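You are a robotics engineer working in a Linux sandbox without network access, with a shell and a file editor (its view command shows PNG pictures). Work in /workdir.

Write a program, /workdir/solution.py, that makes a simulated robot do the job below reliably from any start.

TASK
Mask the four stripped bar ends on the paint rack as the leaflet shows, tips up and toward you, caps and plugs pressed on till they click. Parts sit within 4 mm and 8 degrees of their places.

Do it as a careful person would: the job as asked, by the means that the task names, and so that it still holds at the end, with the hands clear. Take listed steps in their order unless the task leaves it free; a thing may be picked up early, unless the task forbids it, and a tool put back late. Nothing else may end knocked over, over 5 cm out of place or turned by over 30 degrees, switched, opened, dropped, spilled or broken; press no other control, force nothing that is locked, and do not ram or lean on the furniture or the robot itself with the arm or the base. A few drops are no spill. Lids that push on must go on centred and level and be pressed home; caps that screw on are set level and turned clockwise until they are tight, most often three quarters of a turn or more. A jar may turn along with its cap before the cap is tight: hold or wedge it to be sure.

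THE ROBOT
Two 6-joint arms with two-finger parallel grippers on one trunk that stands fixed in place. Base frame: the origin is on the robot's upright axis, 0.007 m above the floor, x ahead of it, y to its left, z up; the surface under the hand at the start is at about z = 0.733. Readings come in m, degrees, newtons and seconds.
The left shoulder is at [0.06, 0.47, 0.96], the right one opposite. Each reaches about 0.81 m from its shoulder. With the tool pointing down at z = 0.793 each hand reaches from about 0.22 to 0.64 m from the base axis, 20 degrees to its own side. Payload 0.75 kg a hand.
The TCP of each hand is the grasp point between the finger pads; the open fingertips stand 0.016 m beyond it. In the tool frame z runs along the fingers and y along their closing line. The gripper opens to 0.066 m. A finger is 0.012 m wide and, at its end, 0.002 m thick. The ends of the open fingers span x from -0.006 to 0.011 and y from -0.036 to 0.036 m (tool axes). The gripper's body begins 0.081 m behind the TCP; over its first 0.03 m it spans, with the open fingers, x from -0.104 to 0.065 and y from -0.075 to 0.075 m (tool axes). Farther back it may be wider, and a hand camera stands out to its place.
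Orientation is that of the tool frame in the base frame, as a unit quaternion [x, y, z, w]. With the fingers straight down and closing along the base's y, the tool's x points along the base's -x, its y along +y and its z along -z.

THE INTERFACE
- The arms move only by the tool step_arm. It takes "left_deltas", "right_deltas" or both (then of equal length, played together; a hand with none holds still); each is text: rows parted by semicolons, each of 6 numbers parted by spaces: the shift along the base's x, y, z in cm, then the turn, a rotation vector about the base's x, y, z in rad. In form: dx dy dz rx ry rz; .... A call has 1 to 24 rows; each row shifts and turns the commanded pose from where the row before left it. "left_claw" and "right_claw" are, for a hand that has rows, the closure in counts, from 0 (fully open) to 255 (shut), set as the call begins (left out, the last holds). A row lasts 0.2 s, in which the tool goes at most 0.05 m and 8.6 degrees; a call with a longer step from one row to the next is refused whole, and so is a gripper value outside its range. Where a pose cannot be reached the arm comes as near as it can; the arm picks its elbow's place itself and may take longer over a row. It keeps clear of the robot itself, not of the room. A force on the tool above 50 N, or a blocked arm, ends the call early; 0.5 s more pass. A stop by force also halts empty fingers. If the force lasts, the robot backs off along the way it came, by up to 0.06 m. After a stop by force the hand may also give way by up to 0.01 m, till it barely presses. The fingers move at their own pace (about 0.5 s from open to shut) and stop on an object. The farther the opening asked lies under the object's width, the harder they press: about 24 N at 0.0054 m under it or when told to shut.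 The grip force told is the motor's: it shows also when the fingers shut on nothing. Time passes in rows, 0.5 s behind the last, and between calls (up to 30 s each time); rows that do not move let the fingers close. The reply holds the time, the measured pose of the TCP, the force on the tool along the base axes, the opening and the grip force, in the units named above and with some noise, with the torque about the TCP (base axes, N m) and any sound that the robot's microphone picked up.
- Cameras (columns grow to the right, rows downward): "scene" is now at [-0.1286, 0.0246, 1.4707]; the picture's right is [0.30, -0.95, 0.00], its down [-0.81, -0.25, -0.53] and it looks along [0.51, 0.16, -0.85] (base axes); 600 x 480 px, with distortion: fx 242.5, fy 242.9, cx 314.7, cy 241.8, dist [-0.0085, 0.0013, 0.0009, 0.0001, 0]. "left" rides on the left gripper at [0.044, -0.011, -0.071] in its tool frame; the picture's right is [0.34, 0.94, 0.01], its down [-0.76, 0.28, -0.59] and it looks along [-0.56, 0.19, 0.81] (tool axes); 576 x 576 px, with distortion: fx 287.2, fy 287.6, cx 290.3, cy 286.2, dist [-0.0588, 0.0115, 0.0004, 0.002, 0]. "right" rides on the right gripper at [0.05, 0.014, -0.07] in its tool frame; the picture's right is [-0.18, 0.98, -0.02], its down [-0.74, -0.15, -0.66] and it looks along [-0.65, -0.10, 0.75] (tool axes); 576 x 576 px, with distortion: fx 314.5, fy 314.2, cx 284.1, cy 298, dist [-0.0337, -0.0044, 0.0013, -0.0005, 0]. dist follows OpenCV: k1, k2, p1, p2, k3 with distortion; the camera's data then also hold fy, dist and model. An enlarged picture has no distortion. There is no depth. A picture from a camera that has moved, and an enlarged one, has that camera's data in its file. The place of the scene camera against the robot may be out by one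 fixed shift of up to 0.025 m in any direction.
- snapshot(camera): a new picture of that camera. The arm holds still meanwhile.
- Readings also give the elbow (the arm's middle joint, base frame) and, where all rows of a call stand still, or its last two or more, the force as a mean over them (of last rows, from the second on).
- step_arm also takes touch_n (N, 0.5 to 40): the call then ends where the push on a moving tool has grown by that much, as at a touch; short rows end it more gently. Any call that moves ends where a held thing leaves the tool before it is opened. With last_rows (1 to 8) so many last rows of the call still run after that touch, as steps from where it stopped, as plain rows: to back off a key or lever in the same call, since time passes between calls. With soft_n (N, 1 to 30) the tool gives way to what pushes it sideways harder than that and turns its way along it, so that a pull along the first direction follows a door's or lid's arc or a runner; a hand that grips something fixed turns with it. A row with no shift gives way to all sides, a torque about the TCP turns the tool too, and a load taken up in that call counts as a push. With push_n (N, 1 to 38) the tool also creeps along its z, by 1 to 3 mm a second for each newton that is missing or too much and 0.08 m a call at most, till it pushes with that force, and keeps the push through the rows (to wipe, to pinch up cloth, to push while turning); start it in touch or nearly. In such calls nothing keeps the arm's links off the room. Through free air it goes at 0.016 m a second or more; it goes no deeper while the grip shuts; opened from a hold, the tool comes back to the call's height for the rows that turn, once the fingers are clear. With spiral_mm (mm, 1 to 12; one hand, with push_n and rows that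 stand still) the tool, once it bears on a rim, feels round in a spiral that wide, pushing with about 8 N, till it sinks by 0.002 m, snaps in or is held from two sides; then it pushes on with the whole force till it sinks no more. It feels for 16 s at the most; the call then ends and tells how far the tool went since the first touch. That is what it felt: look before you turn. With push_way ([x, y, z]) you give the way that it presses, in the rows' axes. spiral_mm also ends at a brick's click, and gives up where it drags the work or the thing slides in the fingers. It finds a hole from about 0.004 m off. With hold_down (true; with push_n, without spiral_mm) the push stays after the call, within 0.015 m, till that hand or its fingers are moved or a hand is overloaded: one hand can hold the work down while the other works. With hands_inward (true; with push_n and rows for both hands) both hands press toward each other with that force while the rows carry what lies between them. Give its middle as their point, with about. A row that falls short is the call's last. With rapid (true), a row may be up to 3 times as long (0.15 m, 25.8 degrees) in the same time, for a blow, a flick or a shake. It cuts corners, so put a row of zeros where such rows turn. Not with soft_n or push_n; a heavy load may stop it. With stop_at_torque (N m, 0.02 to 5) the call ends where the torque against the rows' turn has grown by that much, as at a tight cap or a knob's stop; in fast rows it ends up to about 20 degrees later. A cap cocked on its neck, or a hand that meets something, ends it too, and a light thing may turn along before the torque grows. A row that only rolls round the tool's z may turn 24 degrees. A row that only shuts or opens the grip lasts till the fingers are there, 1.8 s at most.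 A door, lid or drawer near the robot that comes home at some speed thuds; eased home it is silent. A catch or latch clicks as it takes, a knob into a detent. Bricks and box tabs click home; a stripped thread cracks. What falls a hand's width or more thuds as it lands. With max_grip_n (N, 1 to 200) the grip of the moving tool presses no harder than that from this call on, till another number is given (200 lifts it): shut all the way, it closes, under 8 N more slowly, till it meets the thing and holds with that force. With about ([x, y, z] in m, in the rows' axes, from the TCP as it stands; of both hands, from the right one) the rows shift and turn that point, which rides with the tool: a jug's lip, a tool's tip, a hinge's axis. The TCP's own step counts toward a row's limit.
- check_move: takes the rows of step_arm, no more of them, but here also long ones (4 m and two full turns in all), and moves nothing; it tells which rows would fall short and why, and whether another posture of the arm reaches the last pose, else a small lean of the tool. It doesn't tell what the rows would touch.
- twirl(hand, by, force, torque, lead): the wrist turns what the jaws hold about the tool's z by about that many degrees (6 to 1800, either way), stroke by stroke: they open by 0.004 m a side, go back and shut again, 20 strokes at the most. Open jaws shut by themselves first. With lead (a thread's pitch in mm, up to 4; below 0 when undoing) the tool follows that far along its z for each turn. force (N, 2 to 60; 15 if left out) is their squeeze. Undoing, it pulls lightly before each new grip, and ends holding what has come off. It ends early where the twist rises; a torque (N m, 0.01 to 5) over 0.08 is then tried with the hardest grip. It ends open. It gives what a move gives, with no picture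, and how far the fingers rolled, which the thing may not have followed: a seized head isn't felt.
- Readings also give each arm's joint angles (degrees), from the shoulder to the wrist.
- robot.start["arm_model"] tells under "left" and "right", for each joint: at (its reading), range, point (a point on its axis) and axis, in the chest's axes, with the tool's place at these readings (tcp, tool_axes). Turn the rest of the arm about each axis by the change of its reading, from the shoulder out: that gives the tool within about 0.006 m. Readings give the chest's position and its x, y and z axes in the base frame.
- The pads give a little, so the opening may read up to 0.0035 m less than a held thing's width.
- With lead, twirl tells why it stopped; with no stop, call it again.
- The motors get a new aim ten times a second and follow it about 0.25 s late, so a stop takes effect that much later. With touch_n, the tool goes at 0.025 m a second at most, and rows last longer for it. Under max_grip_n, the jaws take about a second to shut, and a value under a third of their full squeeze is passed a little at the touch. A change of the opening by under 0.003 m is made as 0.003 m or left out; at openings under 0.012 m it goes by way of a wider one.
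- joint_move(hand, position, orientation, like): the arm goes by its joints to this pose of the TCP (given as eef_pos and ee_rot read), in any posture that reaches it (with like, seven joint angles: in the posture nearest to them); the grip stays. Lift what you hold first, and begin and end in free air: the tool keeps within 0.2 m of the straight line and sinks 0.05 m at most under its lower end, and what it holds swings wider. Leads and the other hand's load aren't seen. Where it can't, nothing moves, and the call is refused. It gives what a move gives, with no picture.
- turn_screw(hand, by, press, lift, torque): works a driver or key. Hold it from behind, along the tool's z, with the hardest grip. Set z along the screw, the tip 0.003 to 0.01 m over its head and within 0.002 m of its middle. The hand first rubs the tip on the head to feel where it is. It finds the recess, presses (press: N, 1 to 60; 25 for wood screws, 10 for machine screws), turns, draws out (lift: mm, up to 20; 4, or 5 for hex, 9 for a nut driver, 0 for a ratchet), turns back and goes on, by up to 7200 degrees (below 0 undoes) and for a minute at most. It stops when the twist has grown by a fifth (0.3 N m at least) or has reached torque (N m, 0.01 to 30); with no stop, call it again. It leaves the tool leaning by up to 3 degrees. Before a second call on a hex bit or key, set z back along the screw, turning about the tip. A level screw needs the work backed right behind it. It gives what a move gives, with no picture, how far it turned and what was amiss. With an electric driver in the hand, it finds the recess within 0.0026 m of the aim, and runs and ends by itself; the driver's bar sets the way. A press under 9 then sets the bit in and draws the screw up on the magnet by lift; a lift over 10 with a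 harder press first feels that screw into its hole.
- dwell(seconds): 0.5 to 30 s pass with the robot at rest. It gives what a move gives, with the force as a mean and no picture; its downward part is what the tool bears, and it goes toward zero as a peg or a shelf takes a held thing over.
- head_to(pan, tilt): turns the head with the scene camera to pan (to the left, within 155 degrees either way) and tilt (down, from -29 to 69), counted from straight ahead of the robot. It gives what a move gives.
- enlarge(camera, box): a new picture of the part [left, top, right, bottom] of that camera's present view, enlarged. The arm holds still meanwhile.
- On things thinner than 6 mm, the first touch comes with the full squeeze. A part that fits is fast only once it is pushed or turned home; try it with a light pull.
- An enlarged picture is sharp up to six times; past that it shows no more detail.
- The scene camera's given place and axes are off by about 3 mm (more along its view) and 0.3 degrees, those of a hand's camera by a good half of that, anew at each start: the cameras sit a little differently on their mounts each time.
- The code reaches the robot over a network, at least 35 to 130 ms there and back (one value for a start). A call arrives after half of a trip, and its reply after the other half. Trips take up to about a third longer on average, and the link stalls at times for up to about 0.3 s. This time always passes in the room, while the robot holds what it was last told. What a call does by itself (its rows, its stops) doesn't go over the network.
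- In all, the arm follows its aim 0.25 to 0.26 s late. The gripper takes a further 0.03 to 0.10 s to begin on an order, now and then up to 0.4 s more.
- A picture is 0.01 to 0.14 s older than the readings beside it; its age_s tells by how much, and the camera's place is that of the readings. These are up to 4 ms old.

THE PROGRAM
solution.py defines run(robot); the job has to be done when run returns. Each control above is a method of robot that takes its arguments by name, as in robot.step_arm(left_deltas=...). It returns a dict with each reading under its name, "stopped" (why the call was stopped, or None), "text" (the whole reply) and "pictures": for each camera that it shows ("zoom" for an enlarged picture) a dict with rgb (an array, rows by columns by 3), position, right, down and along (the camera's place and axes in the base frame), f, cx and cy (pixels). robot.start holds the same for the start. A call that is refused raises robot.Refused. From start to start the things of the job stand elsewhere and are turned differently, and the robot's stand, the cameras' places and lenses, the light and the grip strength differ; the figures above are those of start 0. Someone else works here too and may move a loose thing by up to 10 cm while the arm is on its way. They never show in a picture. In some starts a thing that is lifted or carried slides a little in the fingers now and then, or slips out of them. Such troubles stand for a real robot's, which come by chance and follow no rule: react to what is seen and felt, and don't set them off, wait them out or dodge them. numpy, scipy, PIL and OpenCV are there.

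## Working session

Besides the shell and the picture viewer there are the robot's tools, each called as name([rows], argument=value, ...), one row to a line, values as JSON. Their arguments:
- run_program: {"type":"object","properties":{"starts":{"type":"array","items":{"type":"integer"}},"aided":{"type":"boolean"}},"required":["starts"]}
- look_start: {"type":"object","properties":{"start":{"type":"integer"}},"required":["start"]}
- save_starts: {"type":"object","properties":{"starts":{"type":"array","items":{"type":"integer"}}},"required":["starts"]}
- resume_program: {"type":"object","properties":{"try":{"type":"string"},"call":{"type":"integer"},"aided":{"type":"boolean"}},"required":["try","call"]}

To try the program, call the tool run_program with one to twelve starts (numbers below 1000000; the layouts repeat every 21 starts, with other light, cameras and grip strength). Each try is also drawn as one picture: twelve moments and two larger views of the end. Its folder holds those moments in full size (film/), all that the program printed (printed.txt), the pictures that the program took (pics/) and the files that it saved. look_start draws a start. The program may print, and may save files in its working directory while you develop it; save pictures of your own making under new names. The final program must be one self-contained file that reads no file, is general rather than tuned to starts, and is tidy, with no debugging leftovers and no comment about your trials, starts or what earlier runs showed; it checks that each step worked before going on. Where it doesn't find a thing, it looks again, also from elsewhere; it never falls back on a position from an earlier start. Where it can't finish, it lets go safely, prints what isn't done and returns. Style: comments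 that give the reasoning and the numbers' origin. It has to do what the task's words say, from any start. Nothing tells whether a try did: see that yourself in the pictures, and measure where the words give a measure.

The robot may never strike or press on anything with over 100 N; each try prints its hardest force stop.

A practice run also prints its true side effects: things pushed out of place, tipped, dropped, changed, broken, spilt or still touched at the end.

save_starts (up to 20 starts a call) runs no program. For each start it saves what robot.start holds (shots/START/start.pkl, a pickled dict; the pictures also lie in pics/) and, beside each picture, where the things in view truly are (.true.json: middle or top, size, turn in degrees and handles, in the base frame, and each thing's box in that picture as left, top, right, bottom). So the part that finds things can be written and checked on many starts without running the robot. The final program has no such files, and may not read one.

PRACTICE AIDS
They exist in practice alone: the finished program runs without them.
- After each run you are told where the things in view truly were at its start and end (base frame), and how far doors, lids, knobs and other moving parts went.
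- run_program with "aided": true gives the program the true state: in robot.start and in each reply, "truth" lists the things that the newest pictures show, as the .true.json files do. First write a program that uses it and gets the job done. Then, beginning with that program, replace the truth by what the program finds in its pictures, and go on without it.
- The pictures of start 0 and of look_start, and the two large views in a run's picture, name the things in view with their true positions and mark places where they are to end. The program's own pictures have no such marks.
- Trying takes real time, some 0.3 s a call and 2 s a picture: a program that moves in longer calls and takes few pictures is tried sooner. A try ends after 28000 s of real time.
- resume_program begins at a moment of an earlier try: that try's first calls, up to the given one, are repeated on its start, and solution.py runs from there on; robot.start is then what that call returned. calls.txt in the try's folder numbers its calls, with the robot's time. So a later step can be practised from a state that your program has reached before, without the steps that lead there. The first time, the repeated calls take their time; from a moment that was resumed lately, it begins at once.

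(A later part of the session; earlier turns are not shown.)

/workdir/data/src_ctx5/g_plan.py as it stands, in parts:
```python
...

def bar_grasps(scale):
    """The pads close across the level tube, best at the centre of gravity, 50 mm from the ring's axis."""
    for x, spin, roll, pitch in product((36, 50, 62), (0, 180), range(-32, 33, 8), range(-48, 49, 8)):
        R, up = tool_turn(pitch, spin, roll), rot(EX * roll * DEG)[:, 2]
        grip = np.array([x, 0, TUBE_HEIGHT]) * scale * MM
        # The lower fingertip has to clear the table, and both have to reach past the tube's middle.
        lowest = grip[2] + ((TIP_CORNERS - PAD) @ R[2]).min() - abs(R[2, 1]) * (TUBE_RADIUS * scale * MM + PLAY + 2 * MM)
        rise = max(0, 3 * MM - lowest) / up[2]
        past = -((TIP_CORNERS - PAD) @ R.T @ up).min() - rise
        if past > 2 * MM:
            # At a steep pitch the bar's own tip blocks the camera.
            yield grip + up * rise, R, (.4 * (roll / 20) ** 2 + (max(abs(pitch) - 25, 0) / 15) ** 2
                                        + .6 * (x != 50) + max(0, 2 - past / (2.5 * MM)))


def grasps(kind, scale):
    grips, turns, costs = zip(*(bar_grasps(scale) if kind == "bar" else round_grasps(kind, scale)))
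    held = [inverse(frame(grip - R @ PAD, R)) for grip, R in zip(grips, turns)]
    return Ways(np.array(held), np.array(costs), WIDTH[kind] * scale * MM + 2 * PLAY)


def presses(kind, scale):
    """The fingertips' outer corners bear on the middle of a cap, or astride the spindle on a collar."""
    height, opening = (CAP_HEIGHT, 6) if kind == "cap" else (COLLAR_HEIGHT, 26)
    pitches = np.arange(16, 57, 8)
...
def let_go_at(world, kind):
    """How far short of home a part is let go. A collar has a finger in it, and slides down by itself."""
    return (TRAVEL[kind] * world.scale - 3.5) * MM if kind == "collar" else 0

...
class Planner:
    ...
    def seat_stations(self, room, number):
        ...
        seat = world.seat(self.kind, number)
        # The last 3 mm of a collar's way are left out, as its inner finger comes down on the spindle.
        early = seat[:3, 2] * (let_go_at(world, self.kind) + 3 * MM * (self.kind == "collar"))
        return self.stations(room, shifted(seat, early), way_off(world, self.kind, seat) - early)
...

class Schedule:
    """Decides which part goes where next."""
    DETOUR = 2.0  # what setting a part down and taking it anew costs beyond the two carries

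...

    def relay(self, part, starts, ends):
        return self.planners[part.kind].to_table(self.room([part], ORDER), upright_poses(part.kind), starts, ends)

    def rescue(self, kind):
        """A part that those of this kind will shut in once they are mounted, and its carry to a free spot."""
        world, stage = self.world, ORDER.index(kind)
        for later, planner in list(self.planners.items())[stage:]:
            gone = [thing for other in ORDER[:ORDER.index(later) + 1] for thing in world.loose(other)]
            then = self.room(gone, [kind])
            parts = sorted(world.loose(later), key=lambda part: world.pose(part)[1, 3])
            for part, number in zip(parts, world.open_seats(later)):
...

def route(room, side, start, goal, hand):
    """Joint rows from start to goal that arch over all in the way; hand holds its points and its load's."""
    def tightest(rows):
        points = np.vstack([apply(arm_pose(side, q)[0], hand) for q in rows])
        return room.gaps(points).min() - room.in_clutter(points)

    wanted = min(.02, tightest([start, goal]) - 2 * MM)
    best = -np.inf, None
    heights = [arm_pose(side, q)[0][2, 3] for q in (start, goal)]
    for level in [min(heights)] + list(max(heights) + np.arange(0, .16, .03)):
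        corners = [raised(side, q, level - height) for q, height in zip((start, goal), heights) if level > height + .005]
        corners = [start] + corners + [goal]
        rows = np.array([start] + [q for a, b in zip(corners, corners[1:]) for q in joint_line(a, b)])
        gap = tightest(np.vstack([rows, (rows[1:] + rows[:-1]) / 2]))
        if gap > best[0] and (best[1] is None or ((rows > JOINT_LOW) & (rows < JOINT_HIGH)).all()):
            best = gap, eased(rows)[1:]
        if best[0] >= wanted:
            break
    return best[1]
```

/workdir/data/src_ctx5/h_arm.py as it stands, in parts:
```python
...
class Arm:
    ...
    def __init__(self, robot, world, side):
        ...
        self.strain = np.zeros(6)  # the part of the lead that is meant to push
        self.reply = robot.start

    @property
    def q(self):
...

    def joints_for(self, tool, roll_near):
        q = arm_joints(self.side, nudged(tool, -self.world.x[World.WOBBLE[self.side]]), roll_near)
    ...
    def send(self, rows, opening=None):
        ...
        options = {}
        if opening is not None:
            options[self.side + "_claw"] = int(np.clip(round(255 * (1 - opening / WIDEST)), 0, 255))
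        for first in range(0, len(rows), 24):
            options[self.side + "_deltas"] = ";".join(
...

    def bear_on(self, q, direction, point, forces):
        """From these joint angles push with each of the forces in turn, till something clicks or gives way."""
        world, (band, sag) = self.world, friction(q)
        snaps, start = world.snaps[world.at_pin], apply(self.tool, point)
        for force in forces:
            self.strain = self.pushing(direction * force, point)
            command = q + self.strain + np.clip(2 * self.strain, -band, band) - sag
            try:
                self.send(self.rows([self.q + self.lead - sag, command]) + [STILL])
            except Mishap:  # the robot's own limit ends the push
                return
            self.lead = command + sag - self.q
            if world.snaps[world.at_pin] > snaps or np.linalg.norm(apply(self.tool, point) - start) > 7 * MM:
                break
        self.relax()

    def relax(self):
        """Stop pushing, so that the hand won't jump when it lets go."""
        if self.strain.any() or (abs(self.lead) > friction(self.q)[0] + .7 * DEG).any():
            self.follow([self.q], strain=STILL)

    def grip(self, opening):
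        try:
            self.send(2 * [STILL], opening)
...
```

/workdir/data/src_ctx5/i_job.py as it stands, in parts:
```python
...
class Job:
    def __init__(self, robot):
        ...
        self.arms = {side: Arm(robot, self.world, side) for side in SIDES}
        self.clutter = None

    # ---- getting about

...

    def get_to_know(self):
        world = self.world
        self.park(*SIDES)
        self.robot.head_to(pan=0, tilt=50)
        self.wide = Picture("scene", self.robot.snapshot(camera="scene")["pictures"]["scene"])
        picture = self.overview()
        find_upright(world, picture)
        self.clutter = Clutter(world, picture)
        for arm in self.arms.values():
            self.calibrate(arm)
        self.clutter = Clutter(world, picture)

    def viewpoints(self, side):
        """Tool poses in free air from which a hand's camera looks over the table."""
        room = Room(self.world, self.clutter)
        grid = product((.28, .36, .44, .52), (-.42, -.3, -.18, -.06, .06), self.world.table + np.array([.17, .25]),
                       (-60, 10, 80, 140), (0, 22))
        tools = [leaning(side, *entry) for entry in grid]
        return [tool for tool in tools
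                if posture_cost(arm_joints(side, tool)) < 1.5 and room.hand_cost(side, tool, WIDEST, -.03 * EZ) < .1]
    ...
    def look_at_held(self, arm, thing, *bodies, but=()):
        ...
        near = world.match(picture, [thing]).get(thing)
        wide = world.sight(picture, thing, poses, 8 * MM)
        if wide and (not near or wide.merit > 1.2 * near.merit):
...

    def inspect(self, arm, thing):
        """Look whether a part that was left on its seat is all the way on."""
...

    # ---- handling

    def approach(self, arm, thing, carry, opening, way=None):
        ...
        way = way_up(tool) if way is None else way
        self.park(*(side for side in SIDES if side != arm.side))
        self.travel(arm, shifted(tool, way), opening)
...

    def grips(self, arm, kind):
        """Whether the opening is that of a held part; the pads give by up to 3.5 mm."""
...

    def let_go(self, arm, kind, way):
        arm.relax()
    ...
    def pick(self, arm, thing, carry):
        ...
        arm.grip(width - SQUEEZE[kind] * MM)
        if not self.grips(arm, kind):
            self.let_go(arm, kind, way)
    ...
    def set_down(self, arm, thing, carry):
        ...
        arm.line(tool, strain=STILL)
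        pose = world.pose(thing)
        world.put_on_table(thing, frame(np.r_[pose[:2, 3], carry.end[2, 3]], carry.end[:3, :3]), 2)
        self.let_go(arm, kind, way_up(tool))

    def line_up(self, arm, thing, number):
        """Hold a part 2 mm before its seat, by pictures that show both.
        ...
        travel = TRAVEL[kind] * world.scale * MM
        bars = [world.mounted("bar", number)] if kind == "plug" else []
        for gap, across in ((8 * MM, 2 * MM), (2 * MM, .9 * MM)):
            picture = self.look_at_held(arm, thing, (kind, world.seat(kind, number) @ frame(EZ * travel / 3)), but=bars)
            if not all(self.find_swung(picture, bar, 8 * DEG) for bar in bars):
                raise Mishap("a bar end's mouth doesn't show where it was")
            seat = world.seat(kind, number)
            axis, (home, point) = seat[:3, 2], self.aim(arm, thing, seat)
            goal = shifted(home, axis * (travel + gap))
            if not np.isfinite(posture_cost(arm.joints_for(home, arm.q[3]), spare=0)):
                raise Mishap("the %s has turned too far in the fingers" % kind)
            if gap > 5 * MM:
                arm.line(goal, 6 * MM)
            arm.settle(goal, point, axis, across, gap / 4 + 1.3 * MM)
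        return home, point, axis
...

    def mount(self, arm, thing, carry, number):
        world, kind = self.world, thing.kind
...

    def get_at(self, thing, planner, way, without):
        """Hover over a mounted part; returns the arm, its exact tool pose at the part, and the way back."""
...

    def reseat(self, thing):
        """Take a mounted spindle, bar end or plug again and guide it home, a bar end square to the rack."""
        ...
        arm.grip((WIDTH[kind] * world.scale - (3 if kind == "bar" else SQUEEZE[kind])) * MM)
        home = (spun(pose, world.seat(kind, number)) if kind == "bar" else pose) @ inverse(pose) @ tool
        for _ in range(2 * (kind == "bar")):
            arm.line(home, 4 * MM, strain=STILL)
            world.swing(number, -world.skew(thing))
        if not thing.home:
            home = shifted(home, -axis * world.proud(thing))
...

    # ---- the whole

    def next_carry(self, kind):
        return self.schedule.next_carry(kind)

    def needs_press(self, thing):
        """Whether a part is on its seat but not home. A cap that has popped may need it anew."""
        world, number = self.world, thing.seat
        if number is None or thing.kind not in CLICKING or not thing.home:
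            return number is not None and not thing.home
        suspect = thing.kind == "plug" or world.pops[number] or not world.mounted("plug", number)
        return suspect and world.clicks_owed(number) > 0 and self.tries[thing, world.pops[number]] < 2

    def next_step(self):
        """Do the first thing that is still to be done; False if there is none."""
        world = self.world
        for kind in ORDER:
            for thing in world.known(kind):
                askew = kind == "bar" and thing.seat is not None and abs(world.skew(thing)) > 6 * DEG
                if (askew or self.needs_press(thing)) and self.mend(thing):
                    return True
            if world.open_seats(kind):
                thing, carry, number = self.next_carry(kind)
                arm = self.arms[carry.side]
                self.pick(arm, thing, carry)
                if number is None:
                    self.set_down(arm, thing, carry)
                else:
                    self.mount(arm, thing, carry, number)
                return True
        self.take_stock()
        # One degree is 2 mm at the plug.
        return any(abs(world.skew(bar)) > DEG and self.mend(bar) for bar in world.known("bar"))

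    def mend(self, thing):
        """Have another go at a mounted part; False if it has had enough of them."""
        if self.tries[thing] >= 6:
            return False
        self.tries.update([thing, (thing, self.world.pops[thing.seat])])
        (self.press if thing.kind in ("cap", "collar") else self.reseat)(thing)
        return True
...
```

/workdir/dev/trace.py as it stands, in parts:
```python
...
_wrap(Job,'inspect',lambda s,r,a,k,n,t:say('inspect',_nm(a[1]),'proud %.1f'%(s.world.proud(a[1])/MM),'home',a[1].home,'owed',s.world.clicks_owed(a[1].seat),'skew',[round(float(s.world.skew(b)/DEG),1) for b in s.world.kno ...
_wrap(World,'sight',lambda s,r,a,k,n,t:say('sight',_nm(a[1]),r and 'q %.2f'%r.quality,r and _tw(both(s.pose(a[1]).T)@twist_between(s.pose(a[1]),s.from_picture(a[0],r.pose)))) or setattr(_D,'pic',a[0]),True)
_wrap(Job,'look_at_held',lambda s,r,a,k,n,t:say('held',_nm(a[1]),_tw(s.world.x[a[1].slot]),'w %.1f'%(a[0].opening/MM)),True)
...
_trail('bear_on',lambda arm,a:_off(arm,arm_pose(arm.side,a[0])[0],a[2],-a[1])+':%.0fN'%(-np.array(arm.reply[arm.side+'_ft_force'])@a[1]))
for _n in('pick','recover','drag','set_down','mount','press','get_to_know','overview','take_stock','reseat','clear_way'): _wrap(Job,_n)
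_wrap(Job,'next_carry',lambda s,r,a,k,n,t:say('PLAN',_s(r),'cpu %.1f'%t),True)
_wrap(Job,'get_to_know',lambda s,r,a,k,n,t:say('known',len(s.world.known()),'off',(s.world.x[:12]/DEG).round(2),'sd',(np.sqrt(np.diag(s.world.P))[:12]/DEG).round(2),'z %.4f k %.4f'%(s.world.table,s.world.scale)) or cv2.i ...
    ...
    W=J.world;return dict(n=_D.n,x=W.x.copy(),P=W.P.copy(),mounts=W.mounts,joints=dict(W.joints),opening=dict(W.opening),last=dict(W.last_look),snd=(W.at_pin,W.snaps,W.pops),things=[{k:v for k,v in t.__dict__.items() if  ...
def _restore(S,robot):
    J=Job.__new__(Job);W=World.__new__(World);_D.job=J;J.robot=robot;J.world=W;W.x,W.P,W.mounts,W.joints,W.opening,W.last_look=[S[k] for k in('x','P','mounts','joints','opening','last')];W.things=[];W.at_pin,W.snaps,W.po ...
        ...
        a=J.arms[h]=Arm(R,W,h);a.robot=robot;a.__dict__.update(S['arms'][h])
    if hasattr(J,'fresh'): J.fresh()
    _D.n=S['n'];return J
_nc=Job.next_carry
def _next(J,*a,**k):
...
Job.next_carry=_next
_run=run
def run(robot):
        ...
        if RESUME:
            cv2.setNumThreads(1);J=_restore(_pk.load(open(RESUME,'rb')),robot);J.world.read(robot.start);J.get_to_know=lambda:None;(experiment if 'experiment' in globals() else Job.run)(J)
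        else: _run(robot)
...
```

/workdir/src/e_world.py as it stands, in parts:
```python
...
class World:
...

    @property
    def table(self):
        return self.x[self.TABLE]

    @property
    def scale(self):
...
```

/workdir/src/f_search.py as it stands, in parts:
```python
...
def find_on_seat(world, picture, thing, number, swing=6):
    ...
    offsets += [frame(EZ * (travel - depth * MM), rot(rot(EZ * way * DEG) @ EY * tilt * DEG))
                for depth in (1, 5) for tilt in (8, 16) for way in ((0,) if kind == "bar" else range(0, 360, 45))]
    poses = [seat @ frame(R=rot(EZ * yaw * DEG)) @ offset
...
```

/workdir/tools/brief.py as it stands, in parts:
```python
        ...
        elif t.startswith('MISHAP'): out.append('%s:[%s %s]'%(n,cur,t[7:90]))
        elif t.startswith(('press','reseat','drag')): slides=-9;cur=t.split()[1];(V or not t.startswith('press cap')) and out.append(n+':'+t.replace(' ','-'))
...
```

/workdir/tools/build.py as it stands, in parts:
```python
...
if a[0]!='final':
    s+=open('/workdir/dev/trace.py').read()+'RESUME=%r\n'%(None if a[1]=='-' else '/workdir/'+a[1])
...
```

View /workdir/data/top9.jpg

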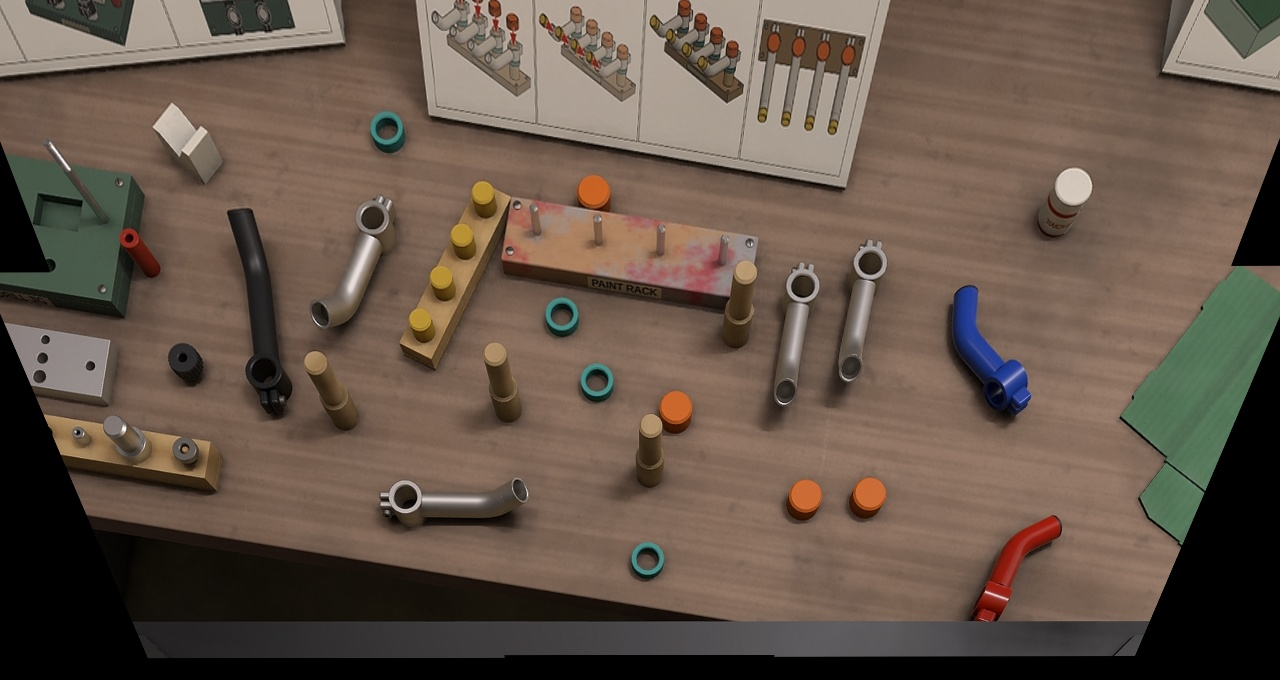

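```bash
cd /workdir && python - <<'E'
exec(open('tools/ed.py').read())
# ---- planning
between('g','def bar_grasps(','def grasps(','''def bar_grasps(scale):
    """The pads close across the level tube, best at the centre of gravity, 50 mm from the ring's axis.

    The rolls past 45 degrees are for a bar end that lies on its side or its back.
    """
    upright = product((36, 50, 62), (0, 180), range(-32, 33, 8), range(-48, 49, 8))
    fallen = product((50,), (0, 180), (-150, -120, -90, -75, -60, 60, 75, 90, 120, 150, 180), range(-40, 41, 20))
    for x, spin, roll, pitch in [*upright, *fallen]:
        R, up = tool_turn(pitch, spin, roll), rot(EX * roll * DEG)[:, 2]
        sky = rot(EX * round(roll / 90) * 90 * DEG)[:, 2]
        # The lower fingertip has to clear the table, and both have to reach past the tube's middle.
        lowest = ((TUBE_HEIGHT if sky[2] > .5 else 14) * scale * MM + ((TIP_CORNERS - PAD) @ R.T @ sky).min()
                  - abs(R[:, 1] @ sky) * (TUBE_RADIUS * scale * MM + PLAY + 2 * MM))
        rise = max(0, 3 * MM - lowest) / (up @ sky)
        past = -((TIP_CORNERS - PAD) @ R.T @ up).min() - rise
        if past > 2 * MM:
            # Leaning over the bar's tip, the camera looks into its mouth and misses the ring and the spindle.
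            blind = (max(pitch - 16, 0) / 9) ** 2 if spin else 0
            cost = (.4 * (np.arccos(min(up @ sky, 1)) / (20 * DEG)) ** 2 + .5 * (pitch / 45) ** 2 + blind
                    + .6 * (x != 50) + max(0, 2 - past / (2.5 * MM)))
            yield np.array([x, 0, TUBE_HEIGHT]) * scale * MM + up * rise, R, cost


''')
sub('g','''

class Schedule:''','''

def halfway_poses(world, kind):
    """How a part can be left if the hand can't turn it upright at once.

    A round one is laid on its side. A bar end, let go a little tilted and raised, rocks onto its ring.
    """
    poses = [pose for down in ON_SIDE[kind] for pose in lying(world, kind, np.zeros(3), down, 45)]
    tilted = [shifted(pose, EZ * 9 * MM) @ frame(R=rot(EX * roll * DEG)) for pose in upright_poses(kind) for roll in (-14, 14)]
    return [tilted, poses] if kind == "bar" else [poses]


class Schedule:''')
between('g','    def relay(self','    def rescue(','''    def relay(self, part, starts, ends):
        """The best carry to a free spot from which the part can go on, or at least be turned further."""
        planner, room, up = self.planners[part.kind], self.room([part], ORDER), self.world.pose(part)[2, 2]
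        choices = [(upright_poses(part.kind), ends)]
        choices += [(poses, onward) for poses in halfway_poses(self.world, part.kind) for onward in (ends, None)
                    if poses and poses[0][2, 2] > up + .3]
        carries = (planner.to_table(room, poses, starts, onward) for poses, onward in choices)
        return next((carry for carry in carries if carry.side), NO_CARRY)

''')
between('g','def route(room','','''def route(room, side, start, goal, hand):
    """Joint rows from start to goal that arch over all in the way; hand holds its points and its load's."""
    def rows_through(corners):
        return np.array(corners[:1] + [q for a, b in zip(corners, corners[1:]) for q in joint_line(a, b)])

    def gap_at(rows):
        points = np.vstack([apply(arm_pose(side, q)[0], hand) for q in rows])
        return room.gaps(points).min() - room.in_clutter(points)

    def roomiest(choices, wanted):
        """The first of these lists of corners whose path keeps the wanted gap, or else the one that comes nearest."""
        best = -np.inf, choices[0]
        for corners in choices:
            if best[0] < wanted and ((corners > JOINT_LOW) & (corners < JOINT_HIGH)).all():
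                rows = rows_through(corners)
                gap = gap_at(np.vstack(np.linspace(rows[:-1], rows[1:], 4)[1:]))
                best = max(best, (gap, corners), key=lambda entry: entry[0])
        return best[1]

    def way_out(q):
        """Where something hangs over the hand, it first backs out along the tool, or level, or toward the robot."""
        tool = arm_pose(side, q)[0]
        backs = [arm_joints(side, shifted(tool, -length * unit(way)), q[3])
                 for length in (.03, .06) for way in (tool[:3, 2], tool[:3, 2] * [1, 1, 0], EX)]
        choices = [[q]] + [[q, back] for back in backs if np.isfinite(back).all()]
        return roomiest([corners + [raised(side, corners[-1], .06)] for corners in choices],
                        min(.012, gap_at([q]) - 2 * MM))[:-1]

    first, last = way_out(start), way_out(goal)[::-1]
    heights = [arm_pose(side, q)[0][2, 3] for q in (first[-1], last[0])]
    arches = [[raised(side, q, level - height) for q, height in zip((first[-1], last[0]), heights) if level > height + .005]
              for level in [min(heights), *(max(heights) + np.arange(0, .16, .03))]]
    corners = roomiest([first + arch + last for arch in arches], min(.02, gap_at([start, goal]) - 2 * MM))
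    return eased(rows_through(corners))[1:]


''')
# ---- arm
between('h','    def bear_on(','    def relax(','''    def bear_on(self, q, direction, point, forces):
        """From these joint angles push with each of the forces in turn, till something clicks or gives way.

        The command is moved against any sideways drift of the tool's `point`.
        """
        world, (band, sag) = self.world, friction(q)
        snaps, (tool, per_joint) = world.snaps[world.at_pin], arm_pose(self.side, q)
        per_shift = np.linalg.pinv(lever(tool[:3, :3] @ point) @ per_joint, .005)[:, :3]
        for force in forces:
            self.strain = self.pushing(direction * force, point)
            command = q + self.strain + np.clip(2 * self.strain, -band, band) - sag
            try:
                self.send(self.rows([self.q + self.lead - sag, command]) + [STILL])
            except Mishap:  # the robot's own limit ends the push
                return
            self.lead = command + sag - self.q
            drift = apply(arm_pose(self.side, self.q)[0], point) - apply(tool, point)
            if world.snaps[world.at_pin] > snaps or np.linalg.norm(drift) > 8 * MM:
                break
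            q = q - .6 * per_shift @ (drift - direction * (drift @ direction))
        self.relax()

''')
sub('h','''        self.reply = robot.start

''','''        self.asked = WIDEST        # the opening that the grip was last told
        self.reply = robot.start

''')
sub('h','''    def joints_for(self''','''    @property
    def holds(self):
        return self.opening > self.asked + .7 * MM

    def joints_for(self''')
sub('h','''        if opening is not None:
''','''        if opening is not None:
            self.asked = opening
''')
# ---- job
between('i','    def get_to_know(','    def viewpoints(','''    def get_to_know(self):
        """Find the things, then learn where the hands truly are."""
        world = self.world
        self.park(*SIDES)
        self.robot.head_to(pan=(0, 9, -9)[self.setbacks % 3], tilt=50)
        self.wide = Picture("scene", self.robot.snapshot(camera="scene")["pictures"]["scene"])
        picture = self.overview()
        find_upright(world, picture)
        if len(world.known()) < len(world.things) / 2:
            raise Mishap("most of the parts don't show")
        self.clutter = Clutter(world, picture)
        for arm in self.arms.values():
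            self.calibrate(arm)
        if len(world.known()) < len(world.things):
            picture = self.take_stock(np.ones_like(self.clutter.bare))
        self.clutter = Clutter(world, picture)
        self.schedule = Schedule(world, self.clutter)

''')
between('i','    def inspect(self','    # ---- handling','''    def look_at_seat(self, arm, thing, number):
        """See a held part and its seat in one picture; returns the seat."""
        world, kind = self.world, thing.kind
        bars = [world.mounted("bar", number)] if kind == "plug" else []
        picture = self.look_at_held(arm, thing, (kind, world.seat(kind, number) @ frame(EZ * TRAVEL[kind] * MM / 3)), but=bars)
        if not all(find_swung(world, picture, bar, 10) for bar in bars):
            raise Mishap("a bar end's mouth doesn't show where it was")
        return world.seat(kind, number)

    def inspect(self, arm, thing):
        """Look whether a part that was left on its seat is all the way on."""
        world, kind, number = self.world, thing.kind, thing.seat
        bars = [world.mounted("bar", number)] if kind == "plug" else []
        world.jostle(number)
        seat = world.seat(kind, number)
        picture, _ = self.look(arm, (kind, seat), (kind, seat @ frame(EZ * TRAVEL[kind] * MM)), but=[thing, *bars])
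        if bars and find_swung(world, picture, thing, 20):
            world.observe(picture, bars)
        if not find_on_seat(world, picture, thing, number):
            raise Mishap("the %s doesn't show on its seat" % kind)

    def take_stock(self, bare=None):
        """Look over the whole table for what has moved or gone missing; returns the picture."""
        world, bare = self.world, self.clutter.bare if bare is None else bare
        picture = self.overview()
        for bar in world.known("bar"):
            if bar.seat is not None and not find_swung(world, picture, bar, 30):
                find_swung(world, picture, bar, 180)
        seen = world.observe(picture, world.known())
        for thing in world.known()[::-1]:
            if thing is not world.rack and thing not in seen and not world.is_covered(thing) and world.in_view(picture, thing):
                thing.known = False
        world.prepare(picture)
        find_missing(world, picture, bare)
        self.search_by_hand(bare)
        return picture

    def search_by_hand(self, bare):
        """What the scene camera can't see may show to a hand. Each view takes in what the others left out."""
        world = self.world
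        if len(world.known()) == len(world.things):
            return
        ground = np.array(list(product(np.arange(.22, .75, .03), np.arange(-.5, .51, .03), [world.table])))
        views, unseen = [], np.ones(len(ground))
        for side in SIDES:
            for tool in self.viewpoints(side):
                camera = tool @ world.mounts[side]
                places, steep = apply(inverse(camera), ground), unit(camera[:3, 3] - ground)[:, 2]
                views.append((side, tool, (abs(places[:, :2]).max(1) < .85 * places[:, 2]) * (steep > .6) * steep))
        for _ in range(10):
            side, tool, shown = max(views, key=lambda view: view[2] @ unseen)
            unseen *= 1 - shown
            self.park(*set(SIDES) - {side})
            self.travel(self.arms[side], tool, WIDEST)
            picture = self.arms[side].picture()
            world.observe(picture, world.known())
            find_missing(world, picture, bare)
            if len(world.known()) == len(world.things):
                return
        raise Mishap("a %s is nowhere to be seen" % next(thing.kind for thing in world.things if not thing.known))

''')
sub('i','self.park(*(side for side in SIDES if side != arm.side))','self.park(*set(SIDES) - {arm.side})')
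sub('i','wide = world.sight(picture, thing, poses, 8 * MM)','wide = world.sight(picture, thing, poses, 8 * MM, floor=.36)')
between('i','    def grips(self','    def let_go(','')
sub('i','if not self.grips(arm, kind):','if not (arm.holds and -4.5 * MM < arm.opening - width < 2 * MM):  # the pads give by up to 3.5 mm')
sub('i','''        pose = world.pose(thing)
        world.put_on_table(thing, frame(np.r_[pose[:2, 3], carry.end[2, 3]], carry.end[:3, :3]), 2)
''','''        pose = world.pose(thing)
        if pose[2, 2] > .9:
            pose = standing(kind, np.r_[pose[:2, 3], world.table], heading(pose[:3, 0]))
        world.put_on_table(thing, pose, 3, lies_flat=pose[2, 2] > .9)
''')
between('i','''        bars = [world.mounted("bar", number)] if kind == "plug" else []
        for gap, across''','            axis, (home, point)','''        for gap, across in ((8 * MM, 2 * MM), (2 * MM, .9 * MM)):
            seat = self.look_at_seat(arm, thing, number)
''')
between('i','    def mount(self','    def get_at(','''    def slide_on(self, arm, thing, number, home, point, axis):
        """Slide a part that is lined up onto its seat; returns whether it is on.

        A part that catches on the rim turns in the fingers, or pushes a bar end aside, while the
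        hand goes on as if all were well. So unless it clicks, a picture has to show it entered.
        """
        world, kind, snaps = self.world, thing.kind, self.world.snaps[number]
        travel, end = TRAVEL[kind] * world.scale * MM, let_go_at(world, kind)
        halt = travel - 9 * MM if kind == "bar" else end
        if not self.slide(arm, home, point, axis, travel, halt, PATIENCE[kind]):
            return False
        if kind == "plug" and world.snaps[number] == snaps:
            self.push_in(arm, home, point, axis)
        if world.snaps[number] > snaps:
            return True
        world.jostle(number)
        seat = self.look_at_seat(arm, thing, number)
        place = (inverse(seat) @ world.pose(thing))[:3, 3]
        if np.hypot(*place[:2]) > 3.5 * MM or travel - place[2] < .4 * (travel - halt) - MM * (kind == "collar"):
            return False
        if halt > end:
            self.slide(arm, *self.aim(arm, thing, seat), axis, travel, end, PATIENCE[kind])
        return True

    def mount(self, arm, thing, carry, number):
        world, kind = self.world, thing.kind
        way = way_off(world, kind, carry.end)
        self.bring(arm, thing, carry, way)
        world.at_pin = number
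        for _ in range(5):
            home, point, axis = self.line_up(arm, thing, number)
            try:
                if self.slide_on(arm, thing, number, home, point, axis):
                    break
            except Mishap:
                if not arm.holds:
                    self.let_go(arm, kind, way)
                    raise
            arm.relax()
            arm.line(shifted(home, way - axis * 8 * MM), 6 * MM)
            world.jostle(number)
        else:
            raise Mishap("the %s doesn't go on" % kind)
        world.put_on_seat(thing, number, spun(world.seat(kind, number), world.pose(thing)))
        self.let_go(arm, kind, way - axis * let_go_at(world, kind))
        self.inspect(arm, thing)

''')
sub('i','''        home = (spun(pose, world.seat(kind, number)) if kind == "bar" else pose) @ inverse(pose) @ tool
        for _ in range(2 * (kind == "bar")):
            arm.line(home, 4 * MM, strain=STILL)
            world.swing(number, -world.skew(thing))
''','''        seat = world.seat(kind, number)
        straight = pose if thing.home else shifted(seat, axis * world.proud(thing))
        home = spun(straight, seat if kind == "bar" else pose) @ inverse(pose) @ tool
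        for _ in range(2):  # the second move makes up for what friction kept back
            arm.line(home, 4 * MM, strain=STILL)
        if kind == "bar":
            world.swing(number, -world.skew(thing))
''')
sub('i','''        self.clutter = None

''','''        self.wide = self.clutter = self.schedule = None
        self.tries = Counter()  # goes at mending each mounted part
        self.setbacks = 0       # mishaps since a part last went on

''')
between('i','    # ---- the whole','','''    # ---- the whole

    def needs_press(self, thing):
        """Whether a part is on its seat but not home. A cap that has popped may need it anew."""
        world, number = self.world, thing.seat
        if number is None or thing.kind not in CLICKING or not thing.home:
            return number is not None and not thing.home
        plugged = world.mounted("plug", number)
        suspect = thing.kind == "plug" or world.pops[number] or not plugged
        return suspect and world.clicks_owed(number) > 0 and self.tries[thing, world.pops[number]] < (2 if plugged else 4)

    def is_askew(self, thing, degrees):
        return thing.kind == "bar" and thing.seat is not None and abs(self.world.skew(thing)) > degrees * DEG

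    def mend(self, thing):
        """Have another go at a mounted part; False if it has had enough of them."""
        if self.tries[thing] >= 7:
            return False
        self.tries.update([thing, (thing, self.world.pops[thing.seat])])
        (self.press if thing.kind in ("cap", "collar") else self.reseat)(thing)
        return True

    def move_next(self, kind):
        thing, carry, number = self.schedule.next_carry(kind)
        arm = self.arms[carry.side]
        self.pick(arm, thing, carry)
        if number is None:
            self.set_down(arm, thing, carry)
        else:
            self.mount(arm, thing, carry, number)
            self.setbacks = 0

    def next_step(self):
        """Do the first thing that is still to be done; False if there is none."""
        world = self.world
        for kind in ORDER:
            if any((self.is_askew(thing, 6) or self.needs_press(thing)) and self.mend(thing) for thing in world.known(kind)):
                return True
            if world.open_seats(kind):
                self.move_next(kind)
                return True
            if kind != ORDER[-1] and not self.tries[kind]:  # each finished step is looked over once
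                self.tries[kind] += 1
                self.take_stock()
                return True
        self.take_stock()
        # A bar end that is 1.5 degrees off square has its plug 3 mm out of place.
        return (any(world.open_seats(kind) for kind in ORDER)
                or any((self.is_askew(thing, 1.5) or self.needs_press(thing)) and self.mend(thing) for thing in world.known()))

    def put_away(self, arm, thing):
        """Set a held part down on a free spot: upright if the hand can, else as it is held."""
        world, kind, pose = self.world, thing.kind, self.world.pose(thing)
        ways = Ways((inverse(arm.tool) @ pose)[None], np.zeros(1), arm.opening + 2 * PLAY)
        planner, room = Planner(world, kind, ways, [arm.side]), self.schedule.room(done=ORDER)
        for poses in (upright_poses(kind), *halfway_poses(world, kind), lying(world, kind, EZ * 4 * MM, -pose[2, :3], 45)):
            carry = planner.to_table(room, poses)
            if carry.side:
                return self.set_down(arm, thing, carry)
        raise Mishap("there is no place to set the %s down" % kind)

    def free_hands(self):
        for arm in self.arms.values():
            arm.relax()
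            thing = self.world.held(arm.side)
            if thing and arm.holds:
                self.put_away(arm, thing)
            elif thing:
                thing.known = False
            elif arm.holds:  # it was broken off while it gripped a part in its place
                arm.grip(arm.opening + 2 * PLAY)

    def undone(self):
        """What is still amiss, in words."""
        world = self.world
        faults = ["no %s on pin %d" % (kind, number + 1) for kind in ORDER for number in world.open_seats(kind)]
        faults += ["the %s on pin %d is out of place" % (thing.kind, thing.seat + 1) for thing in world.known()
                   if thing.seat is not None and (not thing.home or self.is_askew(thing, 4))]
        return faults + ["a click is missing on pin %d" % (number + 1) for number in range(4) if world.clicks_owed(number) > 0]

    def work(self):
        """Go through the job. After each mishap, free the hands, see how things stand and go on from there."""
        for _ in range(40):
            try:
                if self.schedule:
                    self.free_hands()
                    self.take_stock()
                else:
                    self.get_to_know()
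                while self.next_step():
                    pass
                return
            except (Mishap, self.robot.Refused) as mishap:
                print("Setback:", mishap)
                self.setbacks += 1
                if self.setbacks > 7:
                    return

    def finish(self):
        for _ in range(3):
            with suppress(Mishap, self.robot.Refused):
                self.free_hands()
                self.park(*SIDES)
                break
        faults = self.undone()
        print("Not done: " + "; ".join(faults) if faults else "All four bar ends are masked.")


def run(robot):
    cv2.setNumThreads(1)
    job = Job(robot)
    try:
        job.work()
    finally:
        job.finish()
''')
# ---- trace
T='dev/trace.py'
sub(T,"for _n in('pick','recover',","for _n in('pick','free_hands','search_by_hand','put_away',")
sub(T,"_wrap(Job,'next_carry'","_wrap(Schedule,'next_carry'")
sub(T,"    if hasattr(J,'fresh'): J.fresh()\n","    J.tries=Counter();J.setbacks=0;J.schedule=_Lazy(J)\n")
sub(T,"def _restore(","""class _Lazy:
    def __init__(s,J): s.J=J
    def __getattr__(s,n): s.J.schedule=Schedule(s.J.world,s.J.clutter);return getattr(s.J.schedule,n)
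def _restore(""")
between(T,"_nc=Job.next_carry","_run=run","""_nc=Schedule.next_carry
def _next(S,*a,**k):
    if _D.job.robot: _pk.dump(_snap(_D.job),open('s%04d.pkl'%_D.n,'wb'))
    return _nc(S,*a,**k)
Schedule.next_carry=_next
_route=route
def route(room,side,start,goal,hand):
    rows=_route(room,side,start,goal,hand);R=np.array([start]+rows);P=np.vstack([apply(arm_pose(side,q)[0],hand) for q in np.vstack(np.linspace(R[:-1],R[1:],4)[1:])]);g=room.gaps(P).min();c=room.in_clutter(P)
    if g<.006 or c>0: say('!! TIGHT %.1f clutter %.0f'%(g/MM,c/MM))
    return rows
""")
sub(T,"J.get_to_know=lambda:None;(experiment if 'experiment' in globals() else Job.run)(J)","experiment(J) if 'experiment' in globals() else (J.work(),J.finish())")
sub(T,"_wrap(World,'sight',lambda s,r,a,k,n,t:say('sight',_nm(a[1]),r and 'q %.2f'%r.quality,","_wrap(World,'sight',lambda s,r,a,k,n,t:say('sight',_nm(a[1]),r and 'q %.2f #%d/%d'%(r.quality,r.choice,len(a[2])),")
sub('tools/mock.py',"G['run'](M)","G['run'](M)")
E
cat > tmp/t.py <<'E'
import sys,time;sys.path.insert(0,'/workdir/tools')
from rep import *
quiet();Q=[];sg=World.sight
def sight(*a,**k): r=sg(*a,**k);Q.append(r and round(r.quality*100));return r
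World.sight=sight
for d in sorted(glob.glob('/workdir/data/rep/*')):
    run=os.path.basename(d);o=[]
    for f in sorted(glob.glob(d+'/inspect*')):
        J,(arm,t)=at(run,os.path.basename(f)[:-4]);W=J.world;num=t.seat
        try: J.inspect(arm,t);o.append('%s%s:%d/%.1f/%.0f'%(t.kind[:2],f[-7:-4],Q[-1],W.proud(t)/MM,angle_between(W.pose(t)[:3,2],W.seat(t.kind,num)[:3,2])/DEG))
        except Mishap: o.append('%s%s:LOST'%(t.kind[:2],f[-7:-4]))
    print(run,*o)
E
export OMP_NUM_THREADS=1; time python tmp/t.py
```

```text
020_start0 sp058:79/0.8/0 sp089:76/0.7/0 sp115:76/1.8/0 sp141:82/0.6/0 co161:79/38.1/21
020_start1 sp058:79/0.1/0 sp081:73/0.6/0 sp112:72/1.4/0 sp145:79/0.7/0 co169:81/1.5/1 co192:84/1.4/1 co214:81/1.1/1 co241:81/1.0/0 ba268:64/1.7/1 ba299:61/1.4/2 ba329:65/3.6/2 ba348:48/0.4/1 ba402:LOST
020_start2 sp075:66/0.9/1 sp103:77/0.2/0 sp136:78/2.1/0 sp166:78/-0.1/0 co191:82/31.8/8 co200:87/1.1/1 co223:83/0.6/1 co249:77/0.9/1 co274:LOST
020_start4 sp061:79/-0.1/0 sp092:73/0.8/0 sp124:71/0.7/0 sp149:87/-0.4/0 co172:88/0.8/0 co196:85/1.5/0 co222:83/0.8/1 co244:82/35.1/12 co253:80/0.6/1 ba292:58/0.9/2 ba325:61/0.9/1 ba364:LOST ba443:64/1.5/2
020_start5 sp057:78/2.2/0 sp086:78/0.5/0 sp116:80/0.7/0 sp144:79/-0.0/0 co166:81/33.8/12 co179:83/1.4/0 co197:81/33.9/13 co207:83/1.5/0 co228:80/35.0/14 co240:80/1.2/1 co266:78/0.5/0 ba294:45/1.2/1 ba328:63/1.2/1 ba353:55/0.7/0 ba376:77/-0.1/0 ca400:65/1.1/1 ca415:67/-0.2/1 ca444:64/0.8/1 ca459:66/0.0/1 ca478:72/0.8/0 ca497:69/-0.1/1 ca531:71/0.7/1 ca547:73/-0.5/1 pl576:90/-0.5/1
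020_start6 sp055:82/-0.0/0 sp086:83/0.6/0 sp113:81/0.3/0 sp140:91/-0.1/1 co165:81/38.4/18
020_start7 sp062:82/-0.5/0 sp092:78/0.6/0 sp119:76/0.1/0 sp141:77/-0.3/0 co172:80/36.1/14 co182:80/-0.0/1 co203:80/0.8/1 co226:79/0.4/1 co251:83/35.5/12 co262:82/1.1/0 ba305:72/1.8/2 ba330:60/1.2/1 ba363:69/1.3/2 ba390:50/2.6/2 ca416:69/1.2/1 ca427:64/1.1/1 ca441:67/0.0/0 ca466:69/0.4/1 ca479:66/-0.2/1 ca507:73/0.7/1 ca522:68/-0.2/0 ca575:72/0.4/0 ca590:71/-0.5/0 ba625:62/2.1/1 ba638:76/2.7/1 pl663:94/0.3/0 pl691:89/-0.1/0 pl725:88/-1.9/1 pl767:80/0.1/0 ba789:46/0.8/2 ba805:58/-0.7/1 ba829:80/3.6/1 ba851:80/2.6/1
020_start8 sp080:74/0.1/0 sp117:76/0.4/0 sp141:77/0.8/0 sp171:79/0.6/0
real	0m26.092s
user	0m25.033s
sys	0m0.886s
```

```bash
cd /workdir && python - <<'E'
exec(open('tools/ed.py').read())
sub('f','for depth in (1, 5) for tilt in (8, 16) for way in ((0,) if kind == "bar" else range(0, 360, 45))]','for depth, tilt in ((7, 8), (3, 8), (5, 16), (2, 16), (2, 25), (0, 34))\n                for way in ((0,) if kind == "bar" else range(0, 360, 45 if tilt < 20 else 20))]')
E
cat > tmp/t.py <<'E'
import sys,time;sys.path.insert(0,'/workdir/tools')
from rep import *
quiet()
for d in sorted(glob.glob('/workdir/data/rep/*')):
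    run=os.path.basename(d);done=set()
    for f in sorted(glob.glob(d+'/inspect*')):
        J,(arm,t)=at(run,os.path.basename(f)[:-4]);W=J.world;num=t.seat;n=J.robot.n
        if t.kind!='collar' or nm(t) in done: continue
        done.add(nm(t))
        h=sorted(g for g in glob.glob(d+'/look_at_held*') if int(g[-8:-4])<n)[-1];J0,(a0,t0,*_)=at(run,os.path.basename(h)[:-4]);held=inverse(a0.tool)@J0.world.pose(t0)
        try: J.inspect(arm,t)
        except Mishap: print('LOST');continue
        S=W.seat('collar',num);P=W.pose(t);T=arm.tool;y=-np.sign(held[1,3])*T[:3,1];x=np.cross(y,EZ);x*=np.sign(x@-T[:3,0]);B=np.array([y,x,EZ]);o=[]
        for m in(n-2,n-1):
            W.read(J.robot.L[m-1][2]);C=arm.tool@held;o.append((B@(C[:3,3]-S[:3,3])/MM-[0,0,TRAVEL['collar']*W.scale]).round(1))
        print(run[4:],n,'p%3.0f'%np.degrees(np.arctan2(-held[0,2],-held[2,2])),'proud %4.1f'%(W.proud(t)/MM),'high side(gripped,fwd)',(-B[:2]@P[:3,2]/DEG).round(),'held tilt',(-B[:2]@C[:3,2]/DEG).round(),'at release',*o,'w %.1f'%(a0.opening/MM))
E
export OMP_NUM_THREADS=1; python tmp/t.py
```

```text
start0 161 p -0 proud 38.6 high side(gripped,fwd) [  3. -21.] held tilt [0. 1.] at release [-0.9  2.2 -2.3] [-0.8  2.8 -2.1] w 5.9
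start1 169 p 10 proud  1.9 high side(gripped,fwd) [1. 1.] held tilt [ 1. -0.] at release [-0.3  0.5 -3.3] [ 0.8  0.7 -2.8] w 5.6
start1 192 p 15 proud  1.4 high side(gripped,fwd) [-1.  1.] held tilt [-0. -0.] at release [ 1.4 -0.5 -3.9] [ 4.4  0.1 -3.4] w 5.2
start1 214 p 39 proud  1.1 high side(gripped,fwd) [-0.  1.] held tilt [-0.  1.] at release [-0.7 -1.1 -4.6] [ 3.6 -2.  -4.1] w 3.6
start1 241 p 47 proud  1.0 high side(gripped,fwd) [ 1. -0.] held tilt [ 0. -0.] at release [-0.9 -0.8 -3.2] [-1.  -0.7 -3.4] w 4.0
start2 191 p 28 proud 31.5 high side(gripped,fwd) [-8. -7.] held tilt [-3. -1.] at release [ 2.  -1.2 -3.5] [ 6.8 -0.5 -2.6] w 3.8
start2 223 p 38 proud  0.6 high side(gripped,fwd) [-5.  1.] held tilt [-4. -0.] at release [ 2.6 -1.6 -1.7] [ 2.1 -0.8 -1.1] w 4.3
start2 249 p 46 proud  0.9 high side(gripped,fwd) [-1.  1.] held tilt [-1. -0.] at release [ 0.9  0.1 -3.4] [ 0.4 -0.2 -3.6] w 4.3
start2 274 p 47 proud 35.0 high side(gripped,fwd) [-32.  -2.] held tilt [-1.  0.] at release [ 5.   0.9 -2.5] [ 4.8  0.6 -1.8] w 3.5
start4 172 p  7 proud  0.8 high side(gripped,fwd) [-0.  0.] held tilt [-0.  0.] at release [-0.8 -0.2 -3.2] [-0.1  0.1 -2.7] w 5.3
start4 196 p 16 proud  1.5 high side(gripped,fwd) [-1.  0.] held tilt [-1. -0.] at release [ 1.4 -0.9 -2.6] [ 5.  -0.2 -2.4] w 5.7
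start4 222 p 26 proud  0.8 high side(gripped,fwd) [-1.  1.] held tilt [-1.  0.] at release [ 0.7 -0.8 -3.1] [ 0.7 -0.8 -3. ] w 4.9
start4 244 p 40 proud 35.1 high side(gripped,fwd) [-11.   6.] held tilt [0. 0.] at release [ 0.9 -1.2 -4.7] [ 6.4 -1.1 -4.7] w 4.9
start5 166 p 24 proud 33.6 high side(gripped,fwd) [12. -5.] held tilt [ 2. -0.] at release [-2.2  0.2 -2.8] [-2.9  1.  -2.5] w 3.6
start5 197 p 32 proud 34.2 high side(gripped,fwd) [-5. 12.] held tilt [0. 0.] at release [-0.4 -1.5 -2.6] [-0.3 -1.4 -3. ] w 3.7
start5 228 p 40 proud 34.8 high side(gripped,fwd) [-6. 12.] held tilt [ 1. -0.] at release [-0.6 -2.6 -3.8] [-0.2 -2.8 -3.8] w 4.0
start5 266 p 47 proud  0.5 high side(gripped,fwd) [-1.  0.] held tilt [-1.  0.] at release [ 0.3  0.  -3.1] [ 0.2 -0.1 -3.3] w 4.6
start6 165 p 16 proud 38.8 high side(gripped,fwd) [-19.  -4.] held tilt [-0.  0.] at release [ 1.3  0.9 -2.6] [ 5.4  1.7 -2. ] w 6.1
start7 172 p 25 proud 36.3 high side(gripped,fwd) [-4. 13.] held tilt [-2.  1.] at release [ 1.9 -1.  -2.4] [ 2.  -1.  -2.4] w 4.5
start7 203 p 33 proud  0.8 high side(gripped,fwd) [-3.  1.] held tilt [-3.  1.] at release [ 2.   0.9 -3.5] [ 1.8  0.9 -3.6] w 4.7
start7 226 p 39 proud  0.4 high side(gripped,fwd) [ 0. -0.] held tilt [-0. -0.] at release [ 0.9 -0.4 -3.6] [ 0.9 -0.1 -3.3] w 4.7
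start7 251 p 46 proud 35.3 high side(gripped,fwd) [-12.   4.] held tilt [-1. -0.] at release [ 1.9 -0.  -2.6] [ 1.1 -0.4 -2.7] w 4.7
```

```bash
cd /workdir && python - <<'E'
exec(open('tools/ed.py').read())
sub('g','(TRAVEL[kind] * world.scale - 3.5) * MM if kind == "collar"','(TRAVEL[kind] * world.scale - 2.6) * MM if kind == "collar"')
sub('g','''        # The last 3 mm of a collar's way are left out, as its inner finger comes down on the spindle.
        early = seat[:3, 2] * (let_go_at(world, self.kind) + 3 * MM * (self.kind == "collar"))''','''        # The last 2 mm of a collar's way are left out, as its inner finger comes close over the spindle.
        early = seat[:3, 2] * (let_go_at(world, self.kind) + 2.1 * MM * (self.kind == "collar"))''')
sub('i','''        if halt > end:
            self.slide(arm, *self.aim(arm, thing, seat), axis, travel, end, PATIENCE[kind])
        return True
''','''        home, point = self.aim(arm, thing, seat)
        if kind == "bar":
            self.slide(arm, home, point, axis, travel, end, PATIENCE[kind])
        if kind == "collar":  # let go more than about 1.3 mm off centre, it cocks and hangs
            arm.settle(shifted(home, axis * end), point, axis, .6 * MM, 1.3 * MM, tries=10)
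        return True
''')
sub('i','''        (self.press if thing.kind in ("cap", "collar") else self.reseat)(thing)
        return True
''','''        if thing.kind not in ("cap", "collar"):
            self.reseat(thing)
        elif not (self.world.pose(thing)[2, 2] < np.cos((22 if thing.kind == "collar" else 10) * DEG) and self.remount(thing)):
            self.press(thing)
        return True
''')
sub('i','''    def reseat(self, thing):''','''    def remount(self, thing):
        """Lift off a cap or collar that is too cocked to be pressed, and put it on anew; False if no hand can."""
        planner, room, number = self.schedule.planners[thing.kind], self.schedule.room([thing]), thing.seat
        carry = planner.carry(planner.stations(room, self.world.pose(thing)), planner.seat_stations(room, number))
        if carry.side:
            self.pick(self.arms[carry.side], thing, carry)
            self.mount(self.arms[carry.side], thing, carry, number)
        return bool(carry.side)

    def reseat(self, thing):''')
sub('dev/trace.py',"'reseat',","'reseat','remount',")
sub('tools/brief.py',"('press','reseat','drag')","('press','reseat','drag','remount')")
E
cat > tmp/t.py <<'E'
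import sys;sys.path.insert(0,'/workdir/tools')
from snap import *;globals().update(dev())
J=snap('../data/w9.pkl');W=J.world;t=[t for t in W.known() if nm(t)=='cap2'][0]
P=J.schedule.planners['cap'];room=J.schedule.room([t]);R=[]
for st in P.stations(room,W.pose(t)):
    for w,s in zip(*np.nonzero(np.isfinite(st.cost))):
        hand=np.vstack([finger_points(st.opening),body_points(W,st.side)]);T=st.tools[w,s];g=room.gaps(apply(T,hand));tips=hand[:,2]>-.025
        R.append((min(g[tips].min()-.0012,g[~tips].min()-.004)/MM,st.side,w,s,round(st.cost[w,s],1),round(g[tips].min()/MM,1),round(g[~tips].min()/MM,1),(hand[~tips][g[~tips].argmin()]/MM).round(),T[:3,2].round(2),round(room.in_clutter(apply(T,hand))/MM)))
for r in sorted(R,key=lambda r:-r[0])[:10]: print(*r)
E
export OMP_NUM_THREADS=1; python tmp/t.py; python tools/mock.py 7 | tail -3;  python tools/brief.py mock7
```

```text
-1.0855579224637713 left 26 50 1.2 0.5 2.9 [  1. -42. -27.] [ 0.37 -0.64 -0.67] 0
-1.2588934850464457 left 27 50 1.3 0.4 2.7 [  1. -42. -27.] [ 0.37 -0.64 -0.67] 0
-1.876090358692224 left 24 52 1.6 0.5 2.1 [  9. -45. -33.] [ 0.43 -0.48 -0.77] 0
-2.0424666728815177 left 27 51 1.0 0.7 2.0 [  1. -42. -27.] [ 0.44 -0.6  -0.67] 0
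-2.0695495375234856 left 25 52 1.8 0.5 1.9 [ 17. -45. -32.] [ 0.43 -0.48 -0.77] 0
-2.6190844788455636 left 28 52 2.1 0.4 1.4 [ 51. -14. -67.] [ 0.55 -0.62 -0.56] 0
-2.6357420920729804 left 29 50 0.9 0.7 1.4 [ 59. -14. -73.] [ 0.41 -0.72 -0.56] 0
-2.659839486096733 left 4 22 1.6 0.7 1.3 [ -4.  45. -32.] [ 0.43 -0.48 -0.77] 0
-2.6816192791563904 left 26 51 1.0 0.8 1.3 [  1. -42. -27.] [ 0.44 -0.6  -0.67] 0
-2.68765561088744 left 28 57 1.2 0.8 1.3 [ 17. -25. -35.] [ 0.79 -0.26 -0.56] 0
All four bar ends are masked.
mock 7 calls 608 80s mounted 20 snapped 8 skew [0.5, 0.5, -0.6, -0.7] hits [('cap2', 356), ('cap3', 386), ('bar1', 389), ('bar3', 389), ('cap0', 416), ('cap1', 447), ('holder3', 462), ('holder3', 486), ('holder3', 511), ('holder3', 534)]
mock7 247:retry-bar0 272:retry-bar3 296:retry-bar1 319:retry-bar2 389:TIGHT 0.3 clutter 0 572:reseat-bar3 589:reseat-bar0 608/867.4s END cpu 80 real 80
```

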